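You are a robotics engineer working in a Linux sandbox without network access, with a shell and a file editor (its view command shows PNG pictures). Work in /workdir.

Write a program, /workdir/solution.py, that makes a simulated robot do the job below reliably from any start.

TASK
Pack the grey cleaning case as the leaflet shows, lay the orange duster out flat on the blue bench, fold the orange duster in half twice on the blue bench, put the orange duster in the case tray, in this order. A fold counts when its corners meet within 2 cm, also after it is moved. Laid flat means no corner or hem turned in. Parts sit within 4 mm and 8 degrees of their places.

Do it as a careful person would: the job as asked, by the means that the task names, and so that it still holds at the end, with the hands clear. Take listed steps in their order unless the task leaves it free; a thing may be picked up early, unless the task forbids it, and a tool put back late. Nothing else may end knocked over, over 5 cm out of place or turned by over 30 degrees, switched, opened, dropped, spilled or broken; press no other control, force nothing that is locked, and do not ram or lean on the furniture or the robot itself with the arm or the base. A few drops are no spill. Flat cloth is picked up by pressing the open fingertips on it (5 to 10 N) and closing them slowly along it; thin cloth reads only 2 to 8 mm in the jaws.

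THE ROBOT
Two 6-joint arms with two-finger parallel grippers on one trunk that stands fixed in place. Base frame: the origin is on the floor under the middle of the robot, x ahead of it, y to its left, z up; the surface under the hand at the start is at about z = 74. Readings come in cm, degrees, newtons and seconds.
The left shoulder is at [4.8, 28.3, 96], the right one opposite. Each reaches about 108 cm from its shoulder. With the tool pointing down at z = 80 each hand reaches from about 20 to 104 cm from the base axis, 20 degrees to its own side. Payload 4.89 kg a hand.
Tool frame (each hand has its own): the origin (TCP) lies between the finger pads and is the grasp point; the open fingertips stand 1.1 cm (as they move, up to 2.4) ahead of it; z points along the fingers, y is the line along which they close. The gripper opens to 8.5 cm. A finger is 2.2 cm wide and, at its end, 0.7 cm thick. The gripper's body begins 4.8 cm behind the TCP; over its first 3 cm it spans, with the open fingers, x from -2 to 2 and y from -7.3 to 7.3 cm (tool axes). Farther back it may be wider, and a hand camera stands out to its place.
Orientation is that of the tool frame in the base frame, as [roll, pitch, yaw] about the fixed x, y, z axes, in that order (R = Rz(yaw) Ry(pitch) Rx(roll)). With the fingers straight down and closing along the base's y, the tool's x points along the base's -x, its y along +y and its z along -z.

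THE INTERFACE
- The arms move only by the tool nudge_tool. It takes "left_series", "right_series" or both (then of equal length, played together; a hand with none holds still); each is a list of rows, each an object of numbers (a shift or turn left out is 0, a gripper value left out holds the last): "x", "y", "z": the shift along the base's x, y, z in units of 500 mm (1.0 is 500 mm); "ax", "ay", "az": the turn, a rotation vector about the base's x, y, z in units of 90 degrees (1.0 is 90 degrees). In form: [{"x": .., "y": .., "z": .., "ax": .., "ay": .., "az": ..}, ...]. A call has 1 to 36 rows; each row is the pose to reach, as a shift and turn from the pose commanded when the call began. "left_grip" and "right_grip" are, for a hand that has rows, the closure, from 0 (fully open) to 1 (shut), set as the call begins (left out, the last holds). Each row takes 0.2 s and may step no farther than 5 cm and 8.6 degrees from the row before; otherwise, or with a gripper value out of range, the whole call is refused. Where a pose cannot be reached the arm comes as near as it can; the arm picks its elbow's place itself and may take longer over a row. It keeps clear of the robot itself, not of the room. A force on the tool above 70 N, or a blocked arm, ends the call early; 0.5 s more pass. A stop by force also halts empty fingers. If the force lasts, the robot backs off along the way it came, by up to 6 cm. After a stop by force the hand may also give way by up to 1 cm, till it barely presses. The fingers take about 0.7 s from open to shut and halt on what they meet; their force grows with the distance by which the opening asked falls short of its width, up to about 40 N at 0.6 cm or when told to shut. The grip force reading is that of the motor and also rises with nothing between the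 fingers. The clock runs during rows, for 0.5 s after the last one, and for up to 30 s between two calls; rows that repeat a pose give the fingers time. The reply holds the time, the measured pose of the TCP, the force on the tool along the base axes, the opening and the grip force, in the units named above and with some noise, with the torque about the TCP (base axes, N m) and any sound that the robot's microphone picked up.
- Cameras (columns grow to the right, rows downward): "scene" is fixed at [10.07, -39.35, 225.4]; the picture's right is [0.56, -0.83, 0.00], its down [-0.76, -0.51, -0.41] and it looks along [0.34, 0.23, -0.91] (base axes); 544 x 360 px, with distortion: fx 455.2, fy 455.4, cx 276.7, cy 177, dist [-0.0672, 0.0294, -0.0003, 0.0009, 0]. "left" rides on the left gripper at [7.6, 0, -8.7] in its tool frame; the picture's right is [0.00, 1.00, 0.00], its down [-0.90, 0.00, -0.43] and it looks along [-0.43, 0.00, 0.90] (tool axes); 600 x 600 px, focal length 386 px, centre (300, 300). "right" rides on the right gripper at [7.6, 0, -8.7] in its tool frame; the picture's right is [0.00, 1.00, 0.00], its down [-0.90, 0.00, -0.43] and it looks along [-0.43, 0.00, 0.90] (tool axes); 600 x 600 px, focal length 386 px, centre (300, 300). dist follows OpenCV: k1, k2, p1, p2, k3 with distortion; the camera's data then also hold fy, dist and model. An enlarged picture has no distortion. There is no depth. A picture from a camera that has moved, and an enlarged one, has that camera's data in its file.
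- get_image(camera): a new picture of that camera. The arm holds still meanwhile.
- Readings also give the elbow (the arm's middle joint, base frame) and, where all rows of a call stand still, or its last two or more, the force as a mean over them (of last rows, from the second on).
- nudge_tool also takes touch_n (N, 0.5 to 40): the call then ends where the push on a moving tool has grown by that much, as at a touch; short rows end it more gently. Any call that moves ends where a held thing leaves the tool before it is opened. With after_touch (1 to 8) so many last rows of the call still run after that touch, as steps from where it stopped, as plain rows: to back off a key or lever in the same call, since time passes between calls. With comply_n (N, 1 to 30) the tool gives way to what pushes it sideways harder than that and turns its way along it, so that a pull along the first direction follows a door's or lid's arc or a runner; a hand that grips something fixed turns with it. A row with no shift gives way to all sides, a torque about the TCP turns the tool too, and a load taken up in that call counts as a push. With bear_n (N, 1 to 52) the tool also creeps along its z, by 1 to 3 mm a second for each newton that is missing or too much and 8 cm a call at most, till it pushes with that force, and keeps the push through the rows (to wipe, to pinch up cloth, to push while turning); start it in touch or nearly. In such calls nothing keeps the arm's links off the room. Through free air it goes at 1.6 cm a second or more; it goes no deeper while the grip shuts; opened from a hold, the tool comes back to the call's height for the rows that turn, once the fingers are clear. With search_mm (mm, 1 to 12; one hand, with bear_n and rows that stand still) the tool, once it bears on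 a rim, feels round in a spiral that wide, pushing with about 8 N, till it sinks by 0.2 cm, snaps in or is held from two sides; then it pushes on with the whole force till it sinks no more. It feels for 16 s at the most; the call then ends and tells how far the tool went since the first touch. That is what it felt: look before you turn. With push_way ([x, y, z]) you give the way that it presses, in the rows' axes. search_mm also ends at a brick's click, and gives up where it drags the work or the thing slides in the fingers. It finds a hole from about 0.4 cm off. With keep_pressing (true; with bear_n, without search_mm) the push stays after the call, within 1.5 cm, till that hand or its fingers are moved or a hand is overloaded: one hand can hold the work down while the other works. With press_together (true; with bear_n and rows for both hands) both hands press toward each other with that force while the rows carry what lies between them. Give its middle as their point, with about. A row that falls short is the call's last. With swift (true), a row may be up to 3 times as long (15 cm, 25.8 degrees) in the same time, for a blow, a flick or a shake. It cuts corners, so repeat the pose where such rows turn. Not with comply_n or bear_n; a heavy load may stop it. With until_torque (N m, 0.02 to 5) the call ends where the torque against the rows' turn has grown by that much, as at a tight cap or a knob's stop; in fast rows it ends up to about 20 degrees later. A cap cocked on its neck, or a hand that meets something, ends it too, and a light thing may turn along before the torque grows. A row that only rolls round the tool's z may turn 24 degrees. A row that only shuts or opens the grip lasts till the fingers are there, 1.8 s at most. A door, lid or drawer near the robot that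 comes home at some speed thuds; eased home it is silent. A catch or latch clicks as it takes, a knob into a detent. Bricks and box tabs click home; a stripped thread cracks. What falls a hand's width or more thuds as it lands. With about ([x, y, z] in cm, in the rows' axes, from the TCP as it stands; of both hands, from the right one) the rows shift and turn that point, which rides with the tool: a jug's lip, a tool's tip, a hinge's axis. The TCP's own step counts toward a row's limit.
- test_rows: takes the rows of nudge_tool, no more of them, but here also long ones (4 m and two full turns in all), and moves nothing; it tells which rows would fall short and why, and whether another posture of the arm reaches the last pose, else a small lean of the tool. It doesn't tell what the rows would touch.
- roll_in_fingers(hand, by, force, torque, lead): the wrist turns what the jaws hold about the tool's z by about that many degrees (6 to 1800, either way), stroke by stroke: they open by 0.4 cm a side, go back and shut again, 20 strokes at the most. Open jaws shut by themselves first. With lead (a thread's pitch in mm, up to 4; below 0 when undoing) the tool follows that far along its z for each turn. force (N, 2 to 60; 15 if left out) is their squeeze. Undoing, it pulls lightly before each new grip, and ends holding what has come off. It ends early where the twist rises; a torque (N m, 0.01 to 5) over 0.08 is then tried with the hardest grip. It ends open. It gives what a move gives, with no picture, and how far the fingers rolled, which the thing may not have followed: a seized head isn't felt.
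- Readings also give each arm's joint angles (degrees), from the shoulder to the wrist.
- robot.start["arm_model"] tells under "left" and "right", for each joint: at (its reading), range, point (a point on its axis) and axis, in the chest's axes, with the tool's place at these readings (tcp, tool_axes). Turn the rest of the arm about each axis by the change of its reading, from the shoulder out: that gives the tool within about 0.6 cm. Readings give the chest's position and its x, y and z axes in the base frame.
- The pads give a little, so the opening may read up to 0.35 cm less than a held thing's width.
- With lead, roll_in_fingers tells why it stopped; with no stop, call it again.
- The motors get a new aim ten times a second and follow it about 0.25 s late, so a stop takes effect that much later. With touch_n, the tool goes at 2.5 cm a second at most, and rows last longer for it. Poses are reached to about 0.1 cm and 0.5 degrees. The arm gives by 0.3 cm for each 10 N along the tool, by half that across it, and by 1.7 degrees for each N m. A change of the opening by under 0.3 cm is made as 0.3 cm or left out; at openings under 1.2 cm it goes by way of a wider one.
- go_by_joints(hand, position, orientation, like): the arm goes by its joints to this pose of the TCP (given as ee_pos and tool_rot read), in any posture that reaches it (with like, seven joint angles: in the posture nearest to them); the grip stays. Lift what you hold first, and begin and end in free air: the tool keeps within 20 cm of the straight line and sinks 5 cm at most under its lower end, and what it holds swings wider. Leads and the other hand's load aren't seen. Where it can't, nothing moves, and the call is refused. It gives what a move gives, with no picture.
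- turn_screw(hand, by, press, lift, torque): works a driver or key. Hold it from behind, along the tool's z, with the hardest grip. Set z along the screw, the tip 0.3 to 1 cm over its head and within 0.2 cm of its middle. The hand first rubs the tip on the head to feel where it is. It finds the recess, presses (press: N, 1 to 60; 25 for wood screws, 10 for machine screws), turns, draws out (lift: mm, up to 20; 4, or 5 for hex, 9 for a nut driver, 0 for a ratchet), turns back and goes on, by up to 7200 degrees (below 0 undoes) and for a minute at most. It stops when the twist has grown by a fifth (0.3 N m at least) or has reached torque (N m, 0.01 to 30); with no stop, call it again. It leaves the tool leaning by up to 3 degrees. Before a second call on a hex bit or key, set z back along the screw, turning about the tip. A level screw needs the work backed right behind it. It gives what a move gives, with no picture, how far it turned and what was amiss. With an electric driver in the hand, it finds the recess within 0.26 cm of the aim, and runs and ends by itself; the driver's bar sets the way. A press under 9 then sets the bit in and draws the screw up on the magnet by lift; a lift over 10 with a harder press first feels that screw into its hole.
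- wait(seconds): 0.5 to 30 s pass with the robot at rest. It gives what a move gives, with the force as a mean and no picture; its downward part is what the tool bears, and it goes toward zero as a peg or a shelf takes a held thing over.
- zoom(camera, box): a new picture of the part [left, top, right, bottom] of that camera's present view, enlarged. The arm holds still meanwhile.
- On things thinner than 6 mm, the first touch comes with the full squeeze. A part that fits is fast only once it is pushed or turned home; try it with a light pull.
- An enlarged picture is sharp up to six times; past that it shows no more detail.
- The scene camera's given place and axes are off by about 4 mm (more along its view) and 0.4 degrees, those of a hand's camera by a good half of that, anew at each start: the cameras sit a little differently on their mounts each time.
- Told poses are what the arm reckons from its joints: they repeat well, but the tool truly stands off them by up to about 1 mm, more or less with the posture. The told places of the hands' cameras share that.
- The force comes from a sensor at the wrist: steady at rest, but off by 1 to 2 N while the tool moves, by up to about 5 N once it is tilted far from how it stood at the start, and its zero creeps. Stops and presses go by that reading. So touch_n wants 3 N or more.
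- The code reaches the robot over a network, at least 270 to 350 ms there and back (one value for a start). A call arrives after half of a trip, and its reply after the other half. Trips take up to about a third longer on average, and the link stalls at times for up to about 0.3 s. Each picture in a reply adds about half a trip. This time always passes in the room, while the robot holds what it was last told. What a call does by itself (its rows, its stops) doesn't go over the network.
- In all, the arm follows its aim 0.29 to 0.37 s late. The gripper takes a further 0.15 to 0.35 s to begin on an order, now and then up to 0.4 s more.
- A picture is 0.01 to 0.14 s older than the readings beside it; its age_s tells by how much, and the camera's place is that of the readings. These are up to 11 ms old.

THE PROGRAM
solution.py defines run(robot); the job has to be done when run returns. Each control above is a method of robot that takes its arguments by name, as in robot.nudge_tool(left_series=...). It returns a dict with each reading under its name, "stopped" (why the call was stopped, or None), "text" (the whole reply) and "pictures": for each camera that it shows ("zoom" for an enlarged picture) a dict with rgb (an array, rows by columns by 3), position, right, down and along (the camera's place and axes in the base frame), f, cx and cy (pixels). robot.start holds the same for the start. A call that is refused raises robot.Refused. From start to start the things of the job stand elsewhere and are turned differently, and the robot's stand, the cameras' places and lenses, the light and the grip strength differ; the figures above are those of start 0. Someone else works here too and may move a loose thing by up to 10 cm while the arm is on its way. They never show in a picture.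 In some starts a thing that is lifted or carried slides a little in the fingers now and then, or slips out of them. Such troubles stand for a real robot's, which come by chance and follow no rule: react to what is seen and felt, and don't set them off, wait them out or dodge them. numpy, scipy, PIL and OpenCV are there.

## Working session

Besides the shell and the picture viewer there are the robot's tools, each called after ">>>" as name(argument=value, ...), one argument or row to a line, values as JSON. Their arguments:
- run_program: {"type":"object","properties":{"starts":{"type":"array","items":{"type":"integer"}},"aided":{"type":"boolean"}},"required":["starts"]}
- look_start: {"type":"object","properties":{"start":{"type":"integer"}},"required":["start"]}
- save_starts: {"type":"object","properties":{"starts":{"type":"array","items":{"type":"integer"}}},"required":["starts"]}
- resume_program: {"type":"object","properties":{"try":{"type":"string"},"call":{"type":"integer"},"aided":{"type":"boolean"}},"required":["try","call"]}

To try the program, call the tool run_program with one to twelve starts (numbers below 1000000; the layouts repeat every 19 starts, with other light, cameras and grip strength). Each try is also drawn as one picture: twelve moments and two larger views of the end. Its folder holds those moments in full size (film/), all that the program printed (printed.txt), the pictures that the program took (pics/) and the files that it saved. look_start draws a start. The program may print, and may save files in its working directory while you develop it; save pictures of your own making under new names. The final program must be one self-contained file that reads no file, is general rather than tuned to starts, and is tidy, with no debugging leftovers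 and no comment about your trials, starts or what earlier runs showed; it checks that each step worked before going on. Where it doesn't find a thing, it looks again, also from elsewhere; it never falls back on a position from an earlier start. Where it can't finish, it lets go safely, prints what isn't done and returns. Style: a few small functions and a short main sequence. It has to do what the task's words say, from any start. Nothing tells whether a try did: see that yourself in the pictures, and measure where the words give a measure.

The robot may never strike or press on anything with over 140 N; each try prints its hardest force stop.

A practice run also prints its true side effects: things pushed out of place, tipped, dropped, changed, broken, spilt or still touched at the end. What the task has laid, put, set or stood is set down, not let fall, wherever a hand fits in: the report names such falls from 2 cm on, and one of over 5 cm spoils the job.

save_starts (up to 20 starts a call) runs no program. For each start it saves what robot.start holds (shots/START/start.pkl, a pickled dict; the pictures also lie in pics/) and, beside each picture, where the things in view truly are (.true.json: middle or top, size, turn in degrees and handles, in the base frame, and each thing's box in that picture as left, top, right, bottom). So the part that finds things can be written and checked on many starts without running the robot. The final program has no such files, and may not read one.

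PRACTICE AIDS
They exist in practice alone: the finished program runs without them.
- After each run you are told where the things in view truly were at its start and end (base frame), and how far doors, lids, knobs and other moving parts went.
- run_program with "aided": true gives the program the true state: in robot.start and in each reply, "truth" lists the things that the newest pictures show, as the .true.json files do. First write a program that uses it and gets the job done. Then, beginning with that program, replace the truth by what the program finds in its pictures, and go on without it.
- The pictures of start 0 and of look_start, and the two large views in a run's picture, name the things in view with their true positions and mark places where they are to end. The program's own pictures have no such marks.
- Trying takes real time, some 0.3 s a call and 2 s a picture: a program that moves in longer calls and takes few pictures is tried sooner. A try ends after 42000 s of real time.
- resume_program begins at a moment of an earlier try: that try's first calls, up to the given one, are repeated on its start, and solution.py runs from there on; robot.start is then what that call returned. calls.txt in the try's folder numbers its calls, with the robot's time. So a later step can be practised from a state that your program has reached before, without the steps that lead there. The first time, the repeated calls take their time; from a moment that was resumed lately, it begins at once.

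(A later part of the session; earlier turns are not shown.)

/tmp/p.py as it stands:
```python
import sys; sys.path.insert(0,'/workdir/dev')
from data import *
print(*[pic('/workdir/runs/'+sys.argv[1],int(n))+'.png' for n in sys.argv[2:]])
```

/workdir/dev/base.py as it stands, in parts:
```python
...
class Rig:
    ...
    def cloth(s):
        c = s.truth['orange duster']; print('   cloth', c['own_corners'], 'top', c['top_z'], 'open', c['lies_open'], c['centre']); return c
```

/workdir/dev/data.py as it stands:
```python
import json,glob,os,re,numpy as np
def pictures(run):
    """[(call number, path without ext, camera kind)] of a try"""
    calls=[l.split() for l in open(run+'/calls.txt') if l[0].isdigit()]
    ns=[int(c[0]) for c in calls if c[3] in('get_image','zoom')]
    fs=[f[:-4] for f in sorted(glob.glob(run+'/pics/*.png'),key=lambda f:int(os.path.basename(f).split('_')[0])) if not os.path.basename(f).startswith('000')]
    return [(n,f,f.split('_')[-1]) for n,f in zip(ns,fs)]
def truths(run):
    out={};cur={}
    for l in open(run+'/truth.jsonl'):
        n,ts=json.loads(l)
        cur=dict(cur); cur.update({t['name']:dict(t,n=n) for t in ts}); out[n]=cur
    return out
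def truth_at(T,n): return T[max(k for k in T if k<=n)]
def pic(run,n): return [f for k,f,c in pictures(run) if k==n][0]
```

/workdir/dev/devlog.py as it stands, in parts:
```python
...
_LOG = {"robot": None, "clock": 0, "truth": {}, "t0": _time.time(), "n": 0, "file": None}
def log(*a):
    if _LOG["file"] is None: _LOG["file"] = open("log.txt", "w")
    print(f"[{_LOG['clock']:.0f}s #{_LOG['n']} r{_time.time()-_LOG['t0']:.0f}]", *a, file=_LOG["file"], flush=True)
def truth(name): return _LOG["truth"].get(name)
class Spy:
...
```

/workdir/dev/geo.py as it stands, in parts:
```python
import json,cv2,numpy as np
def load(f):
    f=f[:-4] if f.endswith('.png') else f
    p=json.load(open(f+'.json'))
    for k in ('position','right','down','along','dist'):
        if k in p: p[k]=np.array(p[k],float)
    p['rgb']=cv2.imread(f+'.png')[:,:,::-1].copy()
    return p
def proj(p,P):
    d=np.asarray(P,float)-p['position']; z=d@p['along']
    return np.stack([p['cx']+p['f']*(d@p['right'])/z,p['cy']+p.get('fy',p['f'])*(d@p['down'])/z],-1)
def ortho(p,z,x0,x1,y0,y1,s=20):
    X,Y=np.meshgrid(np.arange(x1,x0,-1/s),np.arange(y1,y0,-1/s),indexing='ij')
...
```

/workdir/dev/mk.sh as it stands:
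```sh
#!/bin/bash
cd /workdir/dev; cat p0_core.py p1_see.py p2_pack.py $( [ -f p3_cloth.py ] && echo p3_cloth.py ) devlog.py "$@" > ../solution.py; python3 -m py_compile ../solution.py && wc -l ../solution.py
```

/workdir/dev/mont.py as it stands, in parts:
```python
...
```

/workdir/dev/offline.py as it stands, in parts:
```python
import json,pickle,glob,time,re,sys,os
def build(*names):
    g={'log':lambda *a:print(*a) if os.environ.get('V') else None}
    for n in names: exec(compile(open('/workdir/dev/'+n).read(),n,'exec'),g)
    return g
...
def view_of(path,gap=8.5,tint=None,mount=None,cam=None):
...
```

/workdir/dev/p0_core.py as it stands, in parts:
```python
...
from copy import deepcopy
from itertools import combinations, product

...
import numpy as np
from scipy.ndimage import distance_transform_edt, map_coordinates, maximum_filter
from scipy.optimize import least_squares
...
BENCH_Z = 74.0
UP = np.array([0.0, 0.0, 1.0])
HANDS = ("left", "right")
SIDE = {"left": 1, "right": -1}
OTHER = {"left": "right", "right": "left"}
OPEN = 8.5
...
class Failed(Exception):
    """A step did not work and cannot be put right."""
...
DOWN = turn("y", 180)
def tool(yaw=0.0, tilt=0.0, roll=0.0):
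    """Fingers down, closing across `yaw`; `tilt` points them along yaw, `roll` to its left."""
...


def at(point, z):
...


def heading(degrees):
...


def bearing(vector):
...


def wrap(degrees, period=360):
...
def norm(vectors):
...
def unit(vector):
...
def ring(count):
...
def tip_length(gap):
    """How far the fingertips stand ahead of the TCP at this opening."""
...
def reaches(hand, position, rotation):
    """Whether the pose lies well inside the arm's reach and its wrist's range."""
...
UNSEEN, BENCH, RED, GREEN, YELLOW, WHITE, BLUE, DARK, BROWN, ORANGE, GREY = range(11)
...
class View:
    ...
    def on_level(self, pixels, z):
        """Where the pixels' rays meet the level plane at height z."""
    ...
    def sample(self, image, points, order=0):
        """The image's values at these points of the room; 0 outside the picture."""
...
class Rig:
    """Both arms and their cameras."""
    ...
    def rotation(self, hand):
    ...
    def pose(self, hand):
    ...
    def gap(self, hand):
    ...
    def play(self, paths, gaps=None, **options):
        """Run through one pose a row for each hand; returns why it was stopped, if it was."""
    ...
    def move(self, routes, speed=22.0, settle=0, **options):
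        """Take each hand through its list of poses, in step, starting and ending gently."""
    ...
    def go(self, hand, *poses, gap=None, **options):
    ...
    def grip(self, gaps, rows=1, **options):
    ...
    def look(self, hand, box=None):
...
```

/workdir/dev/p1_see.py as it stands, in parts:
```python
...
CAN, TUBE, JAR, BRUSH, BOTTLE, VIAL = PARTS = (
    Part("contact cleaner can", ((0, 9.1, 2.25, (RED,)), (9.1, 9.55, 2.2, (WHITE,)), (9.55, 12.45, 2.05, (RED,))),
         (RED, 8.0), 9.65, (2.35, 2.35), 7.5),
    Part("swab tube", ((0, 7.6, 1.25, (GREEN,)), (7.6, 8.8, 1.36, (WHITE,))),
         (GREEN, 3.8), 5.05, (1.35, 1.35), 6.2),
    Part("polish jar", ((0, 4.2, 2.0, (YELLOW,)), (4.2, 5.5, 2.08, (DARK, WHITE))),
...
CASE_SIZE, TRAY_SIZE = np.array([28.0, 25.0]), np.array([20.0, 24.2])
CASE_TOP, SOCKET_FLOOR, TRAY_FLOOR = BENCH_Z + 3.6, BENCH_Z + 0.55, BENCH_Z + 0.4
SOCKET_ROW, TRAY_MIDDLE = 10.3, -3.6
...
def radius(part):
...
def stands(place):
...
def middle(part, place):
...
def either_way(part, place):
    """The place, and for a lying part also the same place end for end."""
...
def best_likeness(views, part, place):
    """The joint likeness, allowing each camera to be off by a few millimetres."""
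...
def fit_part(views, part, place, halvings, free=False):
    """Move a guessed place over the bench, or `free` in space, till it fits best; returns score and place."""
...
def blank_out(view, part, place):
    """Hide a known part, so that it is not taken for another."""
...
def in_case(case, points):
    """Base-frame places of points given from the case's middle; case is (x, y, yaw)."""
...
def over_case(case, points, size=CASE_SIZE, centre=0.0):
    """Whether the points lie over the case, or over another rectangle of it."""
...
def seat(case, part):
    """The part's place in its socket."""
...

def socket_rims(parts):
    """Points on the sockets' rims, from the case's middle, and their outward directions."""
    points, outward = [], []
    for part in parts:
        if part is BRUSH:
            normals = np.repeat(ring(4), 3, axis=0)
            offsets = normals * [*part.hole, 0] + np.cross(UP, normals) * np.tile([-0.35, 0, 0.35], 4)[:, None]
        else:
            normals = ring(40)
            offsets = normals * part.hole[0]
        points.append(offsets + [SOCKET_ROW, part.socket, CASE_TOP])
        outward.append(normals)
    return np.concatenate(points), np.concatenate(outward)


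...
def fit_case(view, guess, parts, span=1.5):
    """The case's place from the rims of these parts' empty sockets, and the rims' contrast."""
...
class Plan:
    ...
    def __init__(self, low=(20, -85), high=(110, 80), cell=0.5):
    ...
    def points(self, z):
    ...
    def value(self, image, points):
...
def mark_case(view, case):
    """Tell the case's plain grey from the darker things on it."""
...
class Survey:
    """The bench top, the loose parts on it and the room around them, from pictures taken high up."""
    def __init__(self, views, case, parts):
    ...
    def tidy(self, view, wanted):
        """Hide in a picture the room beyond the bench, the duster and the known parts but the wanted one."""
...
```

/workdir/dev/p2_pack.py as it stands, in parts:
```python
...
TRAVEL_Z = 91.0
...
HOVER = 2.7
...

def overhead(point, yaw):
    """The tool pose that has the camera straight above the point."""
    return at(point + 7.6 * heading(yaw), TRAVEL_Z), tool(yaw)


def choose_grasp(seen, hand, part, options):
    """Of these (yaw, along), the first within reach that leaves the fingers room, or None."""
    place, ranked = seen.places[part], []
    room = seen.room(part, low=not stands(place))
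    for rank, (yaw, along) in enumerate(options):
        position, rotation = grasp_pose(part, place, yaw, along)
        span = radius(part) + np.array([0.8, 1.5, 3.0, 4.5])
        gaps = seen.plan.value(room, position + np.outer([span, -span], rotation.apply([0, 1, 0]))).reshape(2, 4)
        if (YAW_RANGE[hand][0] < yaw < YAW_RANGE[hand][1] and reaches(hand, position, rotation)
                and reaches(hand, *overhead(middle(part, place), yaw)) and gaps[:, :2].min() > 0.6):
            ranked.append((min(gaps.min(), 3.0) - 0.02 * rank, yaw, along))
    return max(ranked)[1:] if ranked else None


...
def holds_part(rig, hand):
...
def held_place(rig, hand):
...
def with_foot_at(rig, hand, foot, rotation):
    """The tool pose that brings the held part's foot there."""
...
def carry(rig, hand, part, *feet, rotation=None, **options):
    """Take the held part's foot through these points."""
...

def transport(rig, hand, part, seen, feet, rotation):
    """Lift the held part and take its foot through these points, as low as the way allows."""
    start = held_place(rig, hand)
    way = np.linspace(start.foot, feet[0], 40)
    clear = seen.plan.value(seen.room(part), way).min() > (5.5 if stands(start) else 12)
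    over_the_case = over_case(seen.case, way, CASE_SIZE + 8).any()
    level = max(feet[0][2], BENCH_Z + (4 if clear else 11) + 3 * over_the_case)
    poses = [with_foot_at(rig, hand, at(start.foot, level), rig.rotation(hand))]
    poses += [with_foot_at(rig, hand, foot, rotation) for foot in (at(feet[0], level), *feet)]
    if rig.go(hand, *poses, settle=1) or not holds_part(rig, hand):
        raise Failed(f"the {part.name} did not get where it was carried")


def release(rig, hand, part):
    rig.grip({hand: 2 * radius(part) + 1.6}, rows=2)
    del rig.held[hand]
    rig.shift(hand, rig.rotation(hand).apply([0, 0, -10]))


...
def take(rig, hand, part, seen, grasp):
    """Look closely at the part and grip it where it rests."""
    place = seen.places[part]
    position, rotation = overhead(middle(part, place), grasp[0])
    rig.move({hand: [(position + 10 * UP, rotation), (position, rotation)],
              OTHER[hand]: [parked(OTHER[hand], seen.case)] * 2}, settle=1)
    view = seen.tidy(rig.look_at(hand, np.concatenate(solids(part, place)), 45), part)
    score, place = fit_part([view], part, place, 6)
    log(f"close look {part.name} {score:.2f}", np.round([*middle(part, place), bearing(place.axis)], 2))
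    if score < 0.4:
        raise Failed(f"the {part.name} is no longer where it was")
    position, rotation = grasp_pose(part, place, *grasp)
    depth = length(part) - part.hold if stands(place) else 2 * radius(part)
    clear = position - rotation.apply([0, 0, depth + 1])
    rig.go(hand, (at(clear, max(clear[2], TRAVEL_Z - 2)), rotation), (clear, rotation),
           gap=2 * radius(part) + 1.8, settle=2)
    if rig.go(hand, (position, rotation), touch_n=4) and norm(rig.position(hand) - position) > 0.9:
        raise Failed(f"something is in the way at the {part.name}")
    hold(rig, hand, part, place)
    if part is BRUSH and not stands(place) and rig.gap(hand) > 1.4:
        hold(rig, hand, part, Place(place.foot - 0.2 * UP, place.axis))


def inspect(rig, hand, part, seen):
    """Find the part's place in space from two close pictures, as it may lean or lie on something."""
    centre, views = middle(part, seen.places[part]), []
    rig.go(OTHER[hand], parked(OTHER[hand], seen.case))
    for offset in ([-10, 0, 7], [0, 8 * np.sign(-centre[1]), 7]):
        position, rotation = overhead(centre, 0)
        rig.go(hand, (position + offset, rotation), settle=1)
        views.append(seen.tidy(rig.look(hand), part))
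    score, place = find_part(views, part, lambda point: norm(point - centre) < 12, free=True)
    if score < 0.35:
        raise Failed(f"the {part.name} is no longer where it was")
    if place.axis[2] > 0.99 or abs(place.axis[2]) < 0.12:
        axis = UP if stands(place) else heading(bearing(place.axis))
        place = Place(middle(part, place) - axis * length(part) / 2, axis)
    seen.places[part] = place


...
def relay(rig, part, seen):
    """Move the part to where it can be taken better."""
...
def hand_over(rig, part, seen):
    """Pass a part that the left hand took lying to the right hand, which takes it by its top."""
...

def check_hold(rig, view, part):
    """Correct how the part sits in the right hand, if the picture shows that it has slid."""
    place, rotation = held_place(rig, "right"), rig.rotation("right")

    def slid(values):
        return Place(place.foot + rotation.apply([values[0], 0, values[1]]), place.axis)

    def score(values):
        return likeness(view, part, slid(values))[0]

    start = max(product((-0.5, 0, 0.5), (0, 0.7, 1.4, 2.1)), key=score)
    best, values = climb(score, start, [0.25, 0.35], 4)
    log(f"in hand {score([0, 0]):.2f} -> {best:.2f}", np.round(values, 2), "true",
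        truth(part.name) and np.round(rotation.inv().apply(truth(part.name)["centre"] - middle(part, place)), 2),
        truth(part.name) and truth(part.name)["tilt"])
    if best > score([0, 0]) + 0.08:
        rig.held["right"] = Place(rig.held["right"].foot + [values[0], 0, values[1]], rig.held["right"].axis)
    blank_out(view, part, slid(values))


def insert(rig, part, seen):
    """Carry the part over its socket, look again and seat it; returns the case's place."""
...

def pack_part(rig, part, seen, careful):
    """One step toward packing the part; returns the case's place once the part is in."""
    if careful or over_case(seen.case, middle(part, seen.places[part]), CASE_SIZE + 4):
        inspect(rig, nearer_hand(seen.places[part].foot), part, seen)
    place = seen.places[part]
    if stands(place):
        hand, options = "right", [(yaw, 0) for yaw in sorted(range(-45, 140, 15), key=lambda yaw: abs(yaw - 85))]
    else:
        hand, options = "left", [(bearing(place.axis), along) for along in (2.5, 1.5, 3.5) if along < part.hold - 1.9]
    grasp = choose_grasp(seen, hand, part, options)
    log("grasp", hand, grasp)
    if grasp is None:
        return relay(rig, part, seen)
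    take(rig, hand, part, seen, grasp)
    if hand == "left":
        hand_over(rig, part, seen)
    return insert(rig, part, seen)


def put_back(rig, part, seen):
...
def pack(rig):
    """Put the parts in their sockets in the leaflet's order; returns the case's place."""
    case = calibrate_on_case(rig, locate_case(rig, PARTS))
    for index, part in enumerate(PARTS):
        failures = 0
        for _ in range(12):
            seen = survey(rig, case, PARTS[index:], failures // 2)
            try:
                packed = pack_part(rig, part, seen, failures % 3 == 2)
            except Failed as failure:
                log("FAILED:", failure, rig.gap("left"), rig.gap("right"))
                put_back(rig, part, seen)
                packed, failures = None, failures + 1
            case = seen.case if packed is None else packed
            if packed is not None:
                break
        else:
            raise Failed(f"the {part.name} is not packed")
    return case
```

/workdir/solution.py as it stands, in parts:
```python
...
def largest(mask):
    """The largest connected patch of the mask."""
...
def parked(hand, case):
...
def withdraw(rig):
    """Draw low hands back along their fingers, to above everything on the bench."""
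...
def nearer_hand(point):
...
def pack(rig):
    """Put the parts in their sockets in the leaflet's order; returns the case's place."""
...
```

```bash
cd /workdir; cat > /tmp/t8.py <<'E'
import sys; sys.path.insert(0,'/workdir/dev')
from offline import *; from data import *
from collections import defaultdict
def trimmed(part):
    d=CASE_TOP-SOCKET_FLOOR
    return part._replace(sections=tuple((max(a,d),b,r,c) for a,b,r,c in part.sections if b>d))
R=defaultdict(list)
for run in sorted(glob.glob('/workdir/runs/00[56]*')):
    T=truths(run); done=set()
    for n,f,k in pictures(run):
        if k!='right': continue
        p=load(f)
        if abs(p['position'][2]-124.7)>1: continue
        t=truth_at(T,n); c=t['grey cleaning case']; case=np.array([*c['centre'][:2],c['yaw']+90])
        if abs(p['position'][1]-case[1]-18)>3: continue
        inn=tuple(norm(np.array(t[p.name]['centre'])-middle(p,seat(case,p)))<1 for p in PARTS)
        if inn in done: continue
        done.add(inn)
        v=view_of(f); mark_case(v,case)
        for i,p in enumerate(PARTS):
            w=deepcopy(v)
            for q in PARTS[:i]: blank_out(w,q,seat(case,q))
            R[p.name,inn[i]].append(round(best_likeness([w],trimmed(p),seat(case,p)),2))
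for k in sorted(R): print(k,len(R[k]),np.percentile(R[k],[0,10,50,90,100]))
E
python3 /tmp/t8.py; python3 dev/mont.py a 2 600 $(python3 /tmp/p.py 006_start6 207 219)
```

```text
Traceback (most recent call last):
  File "/tmp/t8.py", line 14, in <module>
    t=truth_at(T,n); c=t['grey cleaning case']; case=np.array([*c['centre'][:2],c['yaw']+90])
                       ~^^^^^^^^^^^^^^^^^^^^^^
KeyError: 'grey cleaning case'
Traceback (most recent call last):
  File "/tmp/p.py", line 3, in <module>
    print(*[pic('/workdir/runs/'+sys.argv[1],int(n))+'.png' for n in sys.argv[2:]])
            ~~~^^^^^^^^^^^^^^^^^^^^^^^^^^^^^^^^^^^^^
  File "/workdir/dev/data.py", line 15, in pic
    def pic(run,n): return [f for k,f,c in pictures(run) if k==n][0]
                           ~~~~~~~~~~~~~~~~~~~~~~~~~~~~~~~~~~~~~~^^^
IndexError: list index out of range
Traceback (most recent call last):
  File "/workdir/dev/mont.py", line 12, in <module>
    mont(sys.argv[4:],'/workdir/view/'+sys.argv[1]+'.png',int(sys.argv[2]),int(sys.argv[3]))
    ~~~~^^^^^^^^^^^^^^^^^^^^^^^^^^^^^^^^^^^^^^^^^^^^^^^^^^^^^^^^^^^^^^^^^^^^^^^^^^^^^^^^^^^^
  File "/workdir/dev/mont.py", line 7, in mont
    H=max(i.shape[0] for i in ims)
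ValueError: max() iterable argument is empty
```

```bash
cd /workdir; sed -i "s/t=truth_at(T,n); c=t/t=truth_at(T,n)\n        if 'grey cleaning case' not in t or any(p.name not in t for p in PARTS): continue\n        c=t/" /tmp/t8.py; python3 /tmp/t8.py; python3 dev/mont.py a 2 600 runs/006_start6/pics/259_right.png runs/006_start6/pics/$(ls runs/006_start6/pics | grep -E "^24._right.png" | tail -1)
```

```text
('contact cleaner can', np.False_) 8 [-0.4   -0.393 -0.295 -0.206 -0.15 ]
('contact cleaner can', np.True_) 22 [0.21  0.271 0.56  0.7   0.78 ]
('dial oil vial', np.False_) 30 [0.07  0.108 0.19  0.331 0.35 ]
('dusting brush', np.False_) 30 [0.06  0.07  0.09  0.145 0.2  ]
('polish jar', np.False_) 22 [0.36  0.38  0.42  0.458 0.46 ]
('polish jar', np.True_) 8 [0.69  0.697 0.775 0.806 0.82 ]
('spirit bottle', np.False_) 29 [-0.3  -0.3  -0.29 -0.22 -0.21]
('spirit bottle', np.True_) 1 [0.53 0.53 0.53 0.53 0.53]
('swab tube', np.False_) 15 [-0.37  -0.356 -0.32  -0.246 -0.18 ]
('swab tube', np.True_) 15 [0.39  0.528 0.64  0.744 0.77 ]
```

View /workdir/view/a.png

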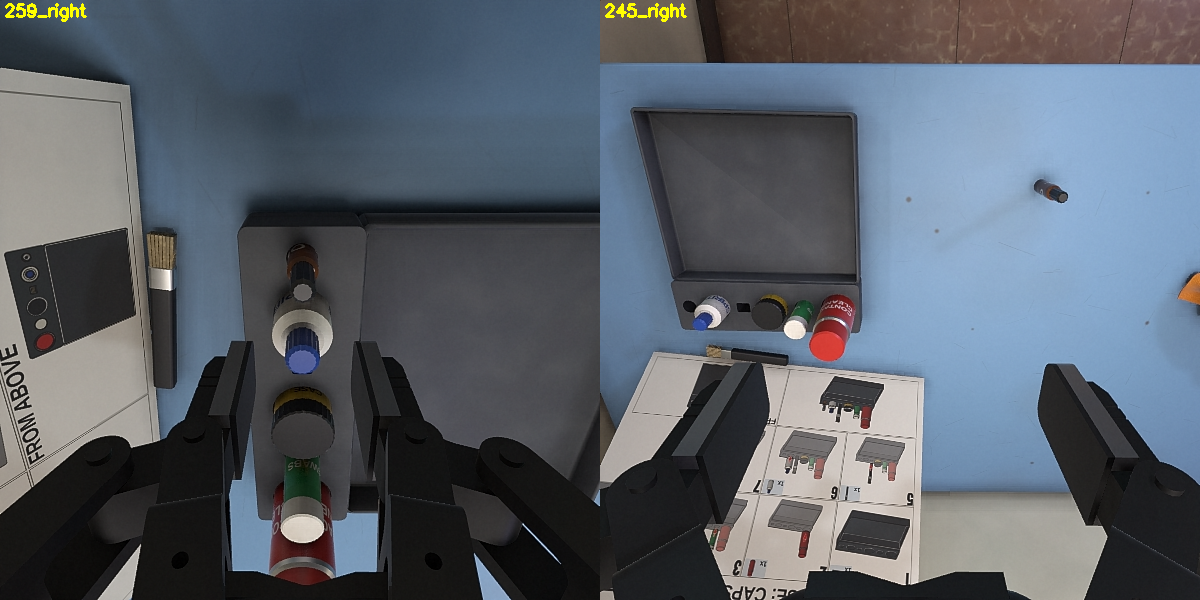

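```bash
cd /workdir; python3 - <<'E'
p='/workdir/dev/p1_see.py'; s=open(p).read()
s=s.replace('''def socket_rims(parts):''','''def shows_seated(view, case, part):
    """Whether the part's telling colour shows above its socket."""
    colour, level = part.mark
    level = max(level, CASE_TOP - SOCKET_FLOOR + 0.6)
    size = next(size for _, high, size, _ in part.sections if high > level)
    flank = seat(case, part).foot + level * UP + 0.9 * size * ring(24)
    share = np.mean(view.sample(view.colours, flank + [[[0, 0, -0.3]], [[0, 0, 0]], [[0, 0, 0.3]]]) == colour)
    log(f"seated {part.name} {share:.2f}")
    return share > 0.08


def socket_rims(parts):''')
open(p,'w').write(s)
E
cat > /tmp/t8.py <<'E'
import sys; sys.path.insert(0,'/workdir/dev')
from offline import *; from data import *
from collections import defaultdict
G=Survey.__init__.__globals__; L=[]; G['log']=lambda *x:L.append(x)
R=defaultdict(list)
for run in sorted(glob.glob('/workdir/runs/006*')):
    T=truths(run)
    for l in open(run+'/log.txt'):
        m=re.match(r'\[\d+s #(\d+) r\d+\] (close look (.*?) [\d.]+ |seated)',l)
        if not m: continue
        if m[3]: part=[p for p in PARTS if p.name==m[3]][0]; continue
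        n=int(m[1]); t=truth_at(T,n); c=t['grey cleaning case']; case=np.array([*c['centre'][:2],c['yaw']+90])
        inn=norm(np.array(t[part.name]['centre'])-middle(part,seat(case,part)))<1
        v=view_of(pic(run,n),gap=2*radius(part)+1.6); mark_case(v,case)
        shows_seated(v,case,part); R[part.name,bool(inn)].append(L[-1][0].split()[-1])
for k in sorted(R): print(k,*R[k])
E
python3 /tmp/t8.py
```

```text
('contact cleaner can', True) 0.62 0.81 0.58 0.42 0.82 0.82 0.58
('dial oil vial', True) 0.29
('dusting brush', False) 0.17 0.11 0.42 0.46 0.36 0.28
('polish jar', True) 0.00 0.22 0.01 0.25 0.25 0.26 0.01
('spirit bottle', True) 0.74
('swab tube', True) 0.46 0.46 0.43 0.54 0.61 0.61 0.35
```

```bash
cd /workdir; grep -A22 -E "^#37 " runs/006_start4/texts.txt | grep -vE "^(left|right)_|chest|clock" | cut -c1-400 | head -3; python3 - <<'E'
p='/workdir/dev/p2_pack.py'; s=open(p).read()
a=s.index('def transport('); b=s.index('def release(')
s=s[:a]+'''def low_way(seen, part, start, end):
    """Points for the held part's foot: close over the bench, around or else over what is in the way."""
    room, clearance = seen.room(part), 5.0 if stands(start) else 12.0
    aside, ways = unit(np.cross(UP, end - start.foot)), []
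    count = int(norm(end - start.foot) / 8) + 1
    for detour in (0, 5, -5, 10, -10):
        via = (start.foot + end) / 2 + detour * aside
        way = np.concatenate([np.linspace(start.foot, via, count, endpoint=False), np.linspace(via, end, count + 1)])
        levels = np.where(over_case(seen.case, way, CASE_SIZE + 5), CASE_TOP + HOVER, BENCH_Z + HOVER)
        levels[seen.plan.value(room, way) < clearance] = BENCH_Z + 11
        way[:, 2] = maximum_filter(levels, 3)
        cost = way[:, 2].mean() + 0.05 * abs(detour) + 9 * (detour != 0 and seen.plan.value(seen.inside, via) < 10)
        ways.append((cost, way))
    way = min(ways, key=lambda option: option[0])[1]
    way[:, 2] = np.maximum(way[:, 2], start.foot[2] + 1)[0] * (np.arange(len(way)) < 2) + way[:, 2] * (np.arange(len(way)) >= 2)
    return way


def transport(rig, hand, part, seen, feet, rotation):
    """Lift the held part and take its foot through these points."""
    way, first = low_way(seen, part, held_place(rig, hand), feet[0]), rig.rotation(hand)
    change = (rotation * DOWN.inv()).as_rotvec() - (first * DOWN.inv()).as_rotvec()
    turns = [Rotation.from_rotvec((first * DOWN.inv()).as_rotvec() + share * change) * DOWN
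             for share in np.linspace(0, 1, len(way))]
    poses = [with_foot_at(rig, hand, *step) for step in [*zip(way, turns), *product(feet, [rotation])]]
    if rig.go(hand, *poses, settle=1) or not holds_part(rig, hand):
        raise Failed(f"the {part.name} did not get where it was carried")


'''+s[b:]
s=s.replace('''    way[:, 2] = np.maximum(way[:, 2], start.foot[2] + 1)[0] * (np.arange(len(way)) < 2) + way[:, 2] * (np.arange(len(way)) >= 2)
''','''    way[:2, 2] = np.maximum(way[:2, 2], start.foot[2] + 1)
''')
a=s.index('def check_hold('); b=s.index('def pack_part(')
s=s[:a]+'''def lower_into_socket(rig, part, foot, rotation):
    """Lower the held part till it touches, and feel for the socket if it has stopped too high."""
    carry(rig, "right", part, at(foot, CASE_TOP + HOVER - 0.4), rotation=rotation, settle=1)
    carry(rig, "right", part, foot - 1.2 * UP, rotation=rotation, touch_n=4)
    log("lowered", part.name, np.round(held_place(rig, "right").foot - foot, 2), rig.state["right_force"])
    if held_place(rig, "right").foot[2] > SOCKET_FLOOR + 1.5:
        found = rig.grip({"right": 0}, rows=3, bear_n=8, search_mm=10)
        log("searched", np.round(held_place(rig, "right").foot - foot, 2))
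        if not found or held_place(rig, "right").foot[2] > SOCKET_FLOOR + 2.5:
            raise Failed(f"the {part.name} did not go into its socket")


def insert(rig, part, seen):
    """Carry the part over its socket, look again, seat it and see that it stands there."""
    yaw = 0 if part is BRUSH and rig.gap("right") > 1.4 else 90
    way = [(SOCKET_ROW - 7, 12), (SOCKET_ROW - 7, part.socket), (SOCKET_ROW, part.socket)]
    way = way[int(over_case(seen.case, held_place(rig, "right").foot)):]
    transport(rig, "right", part, seen, [in_case(seen.case, [*point, CASE_TOP + HOVER]) for point in way],
              tool(yaw + seen.case[2]))
    view = seen.tidy(rig.look("right"), part)
    blank_out(view, part, held_place(rig, "right"))
    case, contrast = fit_case(view, seen.case, PARTS[PARTS.index(part):][:3])
    log("case", np.round(case, 2), round(contrast, 2), truth("grey cleaning case") and truth("grey cleaning case")["centre"])
    if contrast > 0.1:
        seen.case = case
    foot = seat(seen.case, part).foot
    lower_into_socket(rig, part, foot, tool(yaw + seen.case[2]))
    release(rig, "right", part)
    rig.go("right", (at(foot - 12 * heading(seen.case[2]), TRAVEL_Z + 6), tool()), gap=OPEN, settle=1)
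    if not shows_seated(rig.look("right"), seen.case, part):
        raise Failed(f"the {part.name} does not stand in its socket")


'''+s[b:]
s=s.replace('''    """One step toward packing the part; returns the case's place once the part is in."""''','''    """One step toward packing the part; returns whether it is in."""''')
s=s.replace('''    if grasp is None:
        return relay(rig, part, seen)
    take(rig, hand, part, seen, grasp)
    if hand == "left":
        hand_over(rig, part, seen)
    return insert(rig, part, seen)''','''    if grasp is None:
        relay(rig, part, seen)
        return False
    take(rig, hand, part, seen, grasp)
    if hand == "left":
        hand_over(rig, part, seen)
    insert(rig, part, seen)
    return True''')
s=s.replace('''                packed, failures = None, failures + 1
            case = seen.case if packed is None else packed
            if packed is not None:
                break''','''                packed, failures = False, failures + 1
            case = seen.case
            if packed:
                break''')
s=s.replace('''    score, place = fit_part([view], part, place, 6)
    log(f"close look {part.name} {score:.2f}", np.round([*middle(part, place), bearing(place.axis)], 2))
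    if score < 0.4:
        raise Failed(f"the {part.name} is no longer where it was")
''','''    (score, place), *reversed_fit = (fit_part([view], part, guess, 6) for guess in either_way(part, place))
    log(f"close look {part.name} {score:.2f}", np.round([*middle(part, place), bearing(place.axis)], 2), [round(f[0], 2) for f in reversed_fit])
    if score < max([0.4] + [fit[0] for fit in reversed_fit]):
        raise Failed(f"the {part.name} is not where it was thought to be")
''')
s=s.replace('''def overhead(point, yaw):
    """The tool pose that has the camera straight above the point."""
    return at(point + 7.6 * heading(yaw), TRAVEL_Z), tool(yaw)
''','''def overhead(part, place, yaw):
    """The tool pose that has the camera above the part, with all of it in view."""
    return at(middle(part, place) + (7.6 if stands(place) else 4.5) * heading(yaw), TRAVEL_Z), tool(yaw)
''')
s=s.replace('overhead(middle(part, place), yaw)','overhead(part, place, yaw)').replace('overhead(middle(part, place), grasp[0])','overhead(part, place, grasp[0])').replace('overhead(centre, 0)','overhead(part, seen.places[part], 0)')
open(p,'w').write(s)
E
```

```text
right joints allow a turn about the tool's z of: [250.0, -90.0]
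the right tool went since the first touch: [0.15, -0.55, -0.1]
```

```bash
cd /workdir; python3 - <<'E'
import json,glob
for s in range(19):
    T={}
    for f in glob.glob(f'shots/{s}/**/*.true.json',recursive=True)+glob.glob(f'shots/{s}/*.true.json'):
        j=json.load(open(f)); j=j if isinstance(j,list) else j.get('things',j)
        for t in j: T[t['name']]=t
    if s==0: print(T.keys()); print(T['orange duster'])
    c=T['grey cleaning case']; d=T.get('orange duster',{}); l=[t for n,t in T.items() if 'leaf' in n]
    print(s,c['centre'][:2],c['yaw'],'duster',d.get('centre'),d.get('size'),d.get('lies_open'),[(t['centre'],t['size'],t['yaw']) for t in l])
E
```

```text
dict_keys(['contact cleaner can', 'swab tube', 'polish jar', 'dusting brush', 'spirit bottle', 'dial oil vial', 'orange duster', 'blue bench', 'case tray', 'grey cleaning case', 'leaflet'])
{'name': 'orange duster', 'centre': [60.5, 20.9, 75.8], 'corners': [[55.3, 13.0, 74.1], [58.6, 10.0, 74.9], [68.5, 30.1, 74.2], [64.9, 32.6, 76.1]], 'top_z': 79.0, 'own_corners': [[56.3, 20.9, 74.1], [57.4, 9.4, 74.7], [54.6, 17.8, 76.2], [69.0, 28.7, 74.1]], 'lies_open': 0.22, 'box': [164, 190, 379, 309]}
0 [53.3, -44.0] -90.0 duster [60.5, 20.9, 75.8] None 0.22 [([87.8, -42.9, 87.3], [42.0, 19.3, 26.5], -101.0)]
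1 [53.3, -29.0] -90.0 duster [66.6, 31.3, 76.0] None 0.24 [([86.7, -23.3, 87.3], [42.0, 19.3, 26.5], -72.0)]
2 [53.3, -29.0] -90.0 duster [67.4, 33.2, 76.5] None 0.2 [([85.0, -32.8, 87.3], [42.0, 19.3, 26.5], -89.0)]
3 [58.3, -34.0] -90.0 duster [69.6, 23.5, 76.1] None 0.23 [([87.1, -39.0, 87.3], [42.0, 19.3, 26.5], -87.0)]
4 [53.3, -29.0] -90.0 duster [65.6, 38.1, 76.1] None 0.2 [([79.4, -28.3, 87.3], [42.0, 19.3, 26.5], -91.0)]
5 [63.3, -29.0] -90.0 duster [72.8, 34.3, 76.2] None 0.2 [([92.7, -29.9, 87.3], [42.0, 19.3, 26.5], -95.0)]
6 [68.3, -34.0] -90.0 duster [79.5, 34.2, 76.2] None 0.23 []
7 [58.3, -34.0] -90.0 duster [64.7, 29.7, 75.8] None 0.26 [([88.5, -29.1, 87.3], [42.0, 19.3, 26.5], -94.0)]Traceback (most recent call last):
  File "<stdin>", line 8, in <module>
KeyError: 'grey cleaning case'
```

```bash
cd /workdir; python3 - <<'E'
import json,glob
for s in range(19):
    T={}
    for f in glob.glob(f'shots/{s}/**/*.true.json',recursive=True)+glob.glob(f'shots/{s}/*.true.json'):
        j=json.load(open(f)); j=j if isinstance(j,list) else j.get('things',j)
        for t in j: T[t['name']]=t
    c=T.get('grey cleaning case',{}); d=T.get('orange duster',{}); l=T.get('leaflet'); b=T.get('blue bench',{})
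    if s>5: print(s,c.get('centre'),'duster',d.get('centre'),l and (l['centre'][:2],l['yaw']), b.get('centre'))
E
```

```text
6 [68.3, -34.0, 75.8] duster [79.5, 34.2, 76.2] None None
7 [58.3, -34.0, 75.8] duster [64.7, 29.7, 75.8] ([88.5, -29.1], -94.0) None
8 None duster [79.9, 22.9, 75.6] None None
9 [48.3, -39.0, 75.8] duster [63.4, 23.4, 75.8] ([79.0, -42.1], -78.0) None
10 [63.3, -29.0, 75.8] duster [75.5, 38.8, 75.8] ([92.5, -30.9], -100.0) None
11 [63.3, -44.0, 75.8] duster [75.5, 21.9, 76.3] ([94.7, -38.6], -78.0) None
12 [58.3, -39.0, 75.8] duster [66.0, 17.6, 76.0] None None
13 [58.3, -39.0, 75.8] duster [73.0, 18.7, 75.9] None None
14 [63.3, -29.0, 75.8] duster [72.6, 30.1, 76.0] None None
15 [68.3, -39.0, 75.8] duster [81.1, 23.1, 75.9] None None
16 [53.3, -29.0, 75.8] duster [64.5, 37.4, 76.0] ([82.8, -28.5], -92.0) None
17 [53.3, -34.0, 75.8] duster [67.5, 29.3, 76.2] ([89.5, -29.0], -79.0) None
18 [53.3, -39.0, 75.8] duster [63.3, 24.7, 75.8] ([84.7, -38.5], -87.0) None
```

```bash
cd /workdir; cat > dev/p3_cloth.py <<'E'

# ---------------------------------------------------------------- seeing the duster

DUSTER_SIDE = 29.5
# outline: points 0.25 cm apart, anticlockwise; corners: those of its four-sided hull, anticlockwise.
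Duster = namedtuple("Duster", "outline centre area corners")
# A corner of the outline, the direction into the cloth from it, and its angle.
Tip = namedtuple("Tip", "point inward angle index")


def work_spot(case):
    """The middle of the clear part of the bench that both hands reach."""
    return at(case[:2] + [1.5, 47], BENCH_Z)


def trace(view, z):
    """The duster as it shows on the level z, and whether all of it is in view; None if it does not show."""
    mask = largest(cv2.morphologyEx((view.colours == ORANGE).astype(np.uint8), cv2.MORPH_OPEN, np.ones((3, 3))))
    if mask.sum() < 1500:
        return None, False
    contour = max(cv2.findContours(mask.astype(np.uint8), cv2.RETR_EXTERNAL, cv2.CHAIN_APPROX_NONE)[0], key=len)
    points = gaussian_filter1d(view.on_level(contour[:, 0], z), 1.0, axis=0, mode="wrap")
    area = cv2.contourArea(points[:, :2].astype(np.float32), oriented=True)
    points = points[::int(np.sign(area))]
    along = np.cumsum(norm(points - np.roll(points, 1, axis=0)))
    outline = np.stack([np.interp(np.arange(0, along[-1], 0.25), along, column) for column in points.T], axis=1)
    middle_xy, _, yaw = cv2.minAreaRect(outline[:, :2].astype(np.float32))
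    corners = np.array([outline[np.argmax(outline @ heading(yaw + 45 + 90 * k))] for k in range(4)])
    hidden = np.pad(view.colours == UNSEEN, 1, constant_values=True).astype(np.uint8)
    whole = not (cv2.dilate(hidden, np.ones((7, 7)))[1:-1, 1:-1] & mask).any()
    return Duster(outline, at(middle_xy, z), abs(area), corners), whole


def look_down(rig, case, spot, height):
    """A picture of the bench around the spot, taken by the right hand if it reaches."""
    poses = {hand: (at(spot + [-0.11 * height, 0.1 * height * SIDE[hand], 0], BENCH_Z + height), tool()) for hand in HANDS}
    hand = "right" if reaches("right", *poses["right"]) else "left"
    rig.move({hand: [poses[hand]], OTHER[hand]: [parked(OTHER[hand], case)]}, gaps=dict.fromkeys(HANDS, OPEN), settle=1)
    return rig.look(hand)


def see_duster(rig, case, spot, height=47):
    """Look for the duster at the spot, then all over the bench."""
    withdraw(rig)
    for spot in [spot] + [at(case[:2] + offset, BENCH_Z) for offset in ((0, 45), (10, 70), (-3, 5), (20, 40))]:
        for _ in range(3):
            duster, whole = trace(look_down(rig, case, spot, height), BENCH_Z + 0.2)
            if duster is None or whole:
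                break
            spot, height = duster.centre, 47
        if duster:
            log("duster", round(duster.area), "sides", np.round(sides(duster), 1), "corners", np.round(duster.corners[:, :2], 1).tolist())
            cloth_truth()
            return duster
    raise Failed("the duster is not in sight")


def sides(duster):
    return norm(np.roll(duster.corners, -1, axis=0) - duster.corners)


def tips(duster):
    """The outline's corners."""
    ahead, behind = (np.roll(duster.outline, shift, axis=0) - duster.outline for shift in (-14, 14))
    angles = np.degrees(np.arctan2(np.cross(ahead, behind)[:, 2], np.sum(ahead * behind, axis=1))) % 360
    sharpest = (angles == -maximum_filter(-angles, 21, mode="wrap")) & (angles < 140)
    return [Tip(duster.outline[i], unit(ahead[i] + behind[i]), angles[i], i) for i in np.flatnonzero(sharpest)]


def lies_flat(duster):
    """Whether the outline is the whole square."""
    diagonals = norm(duster.corners[:2] - duster.corners[2:])
    return (sides(duster).min() > DUSTER_SIDE - 1.3 and diagonals.min() > DUSTER_SIDE * 2 ** 0.5 - 2.0
            and duster.area > 0.93 * DUSTER_SIDE ** 2)


# ---------------------------------------------------------------- handling the duster

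PINCH_GAP = 4.0


def tips_at(hand, point, rotation, gap=0.0):
    """The tool pose that has the fingertips at the point, leaning outward if that is needed to reach it."""
    axis = unit(np.cross(point - [6, 42 * SIDE[hand], 0], UP))
    for lean in range(0, 41, 5):
        leaning = Rotation.from_rotvec(lean * axis, degrees=True) * rotation
        position = point - leaning.apply([0, 0, tip_length(gap)])
        if reaches(hand, position, leaning):
            return position, leaning
    return point - rotation.apply([0, 0, tip_length(gap)]), rotation


def closing_along(direction, prefer):
    """The yaw, nearest the preferred one, at which the fingers close along this direction."""
    return prefer + wrap(bearing(direction) - 90 - prefer, 180)


def holds_cloth(rig, hand):
    return 0.1 < rig.gap(hand) < 3


def pinch(rig, case, grips, gap=PINCH_GAP):
    """Press each hand's open fingertips on the cloth at its (spot, yaw) and close them."""
    levels = (BENCH_Z + 22, BENCH_Z + 9, BENCH_Z + 1.2)
    routes = {hand: [(at(spot, z + tip_length(gap)), tool(yaw)) for z in levels] for hand, (spot, yaw) in grips.items()}
    rig.move({hand: routes.get(hand, [parked(hand, case)] * 3) for hand in HANDS}, gaps=dict.fromkeys(grips, gap), settle=1)
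    if any(norm(rig.position(hand) - routes[hand][-1][0]) > 1.5 for hand in grips):
        raise Failed("the hands do not get to the duster")
    rig.play({hand: [rig.pose(hand)] * 5 for hand in grips}, bear_n=7)
    pressed = [(round(rig.position(h)[2] - tip_length(gap), 2), rig.state[h + "_force"][2]) for h in grips]
    rig.grip(dict.fromkeys(grips, 0), rows=3, bear_n=7)
    log("pinched", {h: (np.round(s[:2], 1).tolist(), round(y), rig.gap(h)) for h, (s, y) in grips.items()}, np.array(pressed).tolist())
    if not all(holds_cloth(rig, hand) for hand in grips):
        raise Failed("the fingers did not pick up the duster")


def carry_cloth(rig, routes, **options):
    """Take the fingertips through these (point, yaw), and check that they still hold the cloth."""
    stopped = rig.move({hand: [tips_at(hand, point, tool(yaw)) for point, yaw in route]
                        for hand, route in routes.items()}, **options)
    if not all(holds_cloth(rig, hand) for hand in routes) or stopped and "touch_n" not in options:
        raise Failed("the duster slipped out of the fingers")


def let_go(rig, hands, gap=PINCH_GAP):
    rig.grip(dict.fromkeys(hands, gap), rows=2)
    rig.move({hand: [(rig.position(hand) + 10 * UP, rig.rotation(hand))] for hand in hands})


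def put_cloth_down(rig, case):
    """After a failed step: lower what a hand still holds onto the bench, and let go."""
    for hand in HANDS:
        if holds_cloth(rig, hand) and rig.position(hand)[2] > BENCH_Z + 7:
            spot = work_spot(case) + [0, 13 * SIDE[hand], 0]
            rig.go(hand, (at(spot, rig.position(hand)[2]), rig.rotation(hand)), (at(spot, BENCH_Z + 5), rig.rotation(hand)))
    rig.grip(dict.fromkeys(HANDS, PINCH_GAP), rows=2)
    withdraw(rig)


def lay_route(centre, way, extent):
    """Fingertip points that lay a hanging cloth of this extent out along the way, about the centre."""
    start = centre - way * (extent / 2 + 2.5)
    return [start + way * ahead + UP * height
            for ahead, height in ((0, extent), (3, extent - 7), (extent - 4, 2.5), (extent, 0.6))]


def draw_out(rig, case, duster):
    """Hang the duster from one of its tips and lay it out along the bench."""
    for tip in sorted(tips(duster), key=lambda tip: 0.08 * max(tip.angle, 90) - norm(tip.point - duster.centre)):
        way = heading(-90 * np.sign(tip.inward[1]))
        change, spot = wrap(bearing(way) - bearing(-tip.inward)), tip.point + 2.8 * tip.inward
        hand = next((hand for hand in (nearer_hand(spot - [0, 3, 0]), "left", "right")
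                     if reaches(hand, spot + 3 * UP, tool())), None)
        if hand:
            break
    else:
        raise Failed("the duster is out of reach")
    yaw = closing_along(tip.inward, -change / 2)
    pinch(rig, case, {hand: (spot, yaw)})
    route = lay_route(work_spot(case), way, 38)
    route = [((spot + duster.centre) / 2 + 22 * UP, yaw)] + [(point, yaw + change) for point in route]
    carry_cloth(rig, {hand: route})
    let_go(rig, [hand])


def edge_merit(duster, first, second):
    """How much the outline from one tip on to another looks like a whole hem of the duster."""
    between = np.roll(duster.outline, -first.index, axis=0)[:(second.index - first.index) % len(duster.outline)]
    chord = second.point - first.point
    bulge = abs(np.cross(unit(chord), between - first.point)[:, 2]).mean()
    span = norm(chord) - DUSTER_SIDE
    return -max(-0.5 * span, 3 * (span - 0.8)) - bulge - 0.08 * (abs(first.angle - 90) + abs(second.angle - 90))


def choose_hem(duster, held):
    """The two tips, left one first, that most look like the ends of a hem; or None. The hem last `held` counts less."""
    options = []
    for first, second in permutations(tips(duster), 2):
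        pair = sorted((first, second), key=lambda tip: -tip.point[1])
        outward = unit(np.cross(second.point - first.point, UP))
        if norm(first.point - second.point) > 19 and all(reaches(hand, tip.point + 2 * UP, tool()) for hand, tip in zip(HANDS, pair)):
            options.append((edge_merit(duster, first, second) - 1.5 * outward @ held, pair, outward))
    merit, pair, outward = max(options, key=lambda option: option[0], default=(-99, None, None))
    log("hem", round(merit, 1), pair and [(np.round(t.point[:2], 1).tolist(), round(t.angle)) for t in pair])
    return (pair, outward) if merit > -9 else None


def spread(rig, case, pair, outward):
    """Hang the duster from two tips, draw it taut and lay it out; returns the way it was laid."""
    way = heading(0 if outward[0] > 0 else 180)
    change = wrap(bearing(way) - bearing(outward))
    grips = {hand: (tip.point + 2.8 * tip.inward, closing_along(tip.inward, -30 * SIDE[hand] - change / 2))
             for hand, tip in zip(HANDS, pair)}
    pinch(rig, case, grips)
    route = lay_route(work_spot(case), way, DUSTER_SIDE)

    def held_at(points, width):
        return {hand: [(point + [0, SIDE[hand] * width / 2, 0], yaw + change) for point in points]
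                for hand, (_, yaw) in grips.items()}

    width = min(norm(grips["left"][0] - grips["right"][0]), DUSTER_SIDE - 4) - 2
    carry_cloth(rig, {hand: [(spot + 10 * UP, yaw)] + held_at(route[:1], width)[hand] for hand, (spot, yaw) in grips.items()})
    carry_cloth(rig, held_at(route[:1], DUSTER_SIDE - 3), touch_n=3)
    fingertips = [rig.position(hand) + rig.rotation(hand).apply([0, 0, tip_length(0)]) for hand in HANDS]
    log("taut", round(width, 1), round(norm(fingertips[0] - fingertips[1]), 1), [(rig.gap(h), rig.state[h + "_force"][1]) for h in HANDS])
    carry_cloth(rig, held_at(route[1:], norm(fingertips[0] - fingertips[1]) - 0.3), speed=18)
    let_go(rig, HANDS)
    return way


def lay_flat(rig, case, spot):
    """Spread the duster until it lies flat; returns it."""
    held, spreads = np.zeros(3), 0
    for _ in range(8):
        duster = see_duster(rig, case, spot)
        if lies_flat(duster):
            return duster
        hem = choose_hem(duster, held) if duster.area > 0.36 * DUSTER_SIDE ** 2 and spreads < 4 else None
        try:
            if hem:
                held, spreads = spread(rig, case, *hem), spreads + 1
            else:
                held, spreads = np.zeros(3), 0
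                draw_out(rig, case, duster)
        except Failed as failure:
            log("FAILED:", failure)
            put_cloth_down(rig, case)
        spot = work_spot(case)
    raise Failed("the duster does not lie flat")
E
python3 - <<'E'
p='/workdir/dev/p0_core.py'; s=open(p).read()
s=s.replace('combinations, product','permutations, product').replace('distance_transform_edt, map_coordinates','distance_transform_edt, gaussian_filter1d, map_coordinates')
open(p,'w').write(s)
p='/workdir/dev/devlog.py'; s=open(p).read()
s+='''
def cloth_truth():
    t = truth("orange duster")
    if t:
        c = np.array(t["own_corners"])
        log("  true", c.tolist(), "open", t["lies_open"], "top", t["top_z"], "sides", np.round(norm(c - np.roll(c, 1, 0)), 1))
        return c
'''
open(p,'w').write(s)
E
cat > dev/x2.py <<'E'

def run(robot):
    rig = Rig(Spy(robot))
    try:
        case = pack(rig)
        print("packed", _LOG["clock"], _LOG["n"], case.round(2))
        lay_flat(rig, case, at(case[:2] + [11, 63], BENCH_Z))
        print("flat", _LOG["clock"], _LOG["n"])
    except Failed as failure:
        print("not done:", failure)
E
sed -i 's/^def build(\*names):/def build(*names):/; s/g={.log.:lambda \*a:print(\*a) if os.environ.get(.V.) else None}/g={"log":lambda *a:print(*a) if os.environ.get("V") else None,"cloth_truth":lambda:None,"truth":lambda n:None}/' dev/offline.py
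dev/mk.sh x2.py; grep -n combinations solution.py; cat > /tmp/t9.py <<'E'
import sys; sys.path.insert(0,'/workdir/dev')
from offline import *; from data import *
for n in (262,275,287,299):
    v=view_of(f'/workdir/runs/006_start6/pics/{n}_left'); d,w=trace(v,74.2)
    print(n,w,round(d.area),np.round(sides(d),1),[(np.round(t.point[:2],1).tolist(),round(t.angle)) for t in tips(d)]); choose_hem(d,heading(180)*(n>280))
E
V=1 python3 /tmp/t9.py
```

```text
1284 ../solution.py
262 True 191 [21.5  3.6 20.2 10.5] [([74.6, 24.6], 90), ([90.1, 40.3], 100), ([85.4, 44.9], 114), ([79.8, 44.8], 125), ([73.8, 34.2], 133)]
hem -99 None
275 True 438 [ 7.8 28.5 27.  22.2] [([58.9, 7.5], 134), ([73.2, -17.0], 74), ([82.5, 8.7], 95), ([62.8, 15.3], 139), ([58.6, 13.4], 97)]
hem -3.9 [([82.5, 8.7], 95), ([73.2, -17.0], 74)]
287 True 565 [26.6 16.1 28.8 23. ] [([56.1, -8.1], 59), ([71.6, -11.3], 91), ([79.4, 16.2], 95), ([56.2, 18.4], 99), ([54.2, -2.0], 129)]
hem -0.3 [([79.4, 16.2], 95), ([71.6, -11.3], 91)]
299 True 596 [26.2 17.2 28.9 24.7] [([52.5, -3.8], 116), ([55.8, -8.2], 87), ([71.1, -11.5], 91), ([78.3, 16.5], 95), ([53.8, 19.2], 87)]
hem -0.1 [([78.3, 16.5], 95), ([71.1, -11.5], 91)]
```

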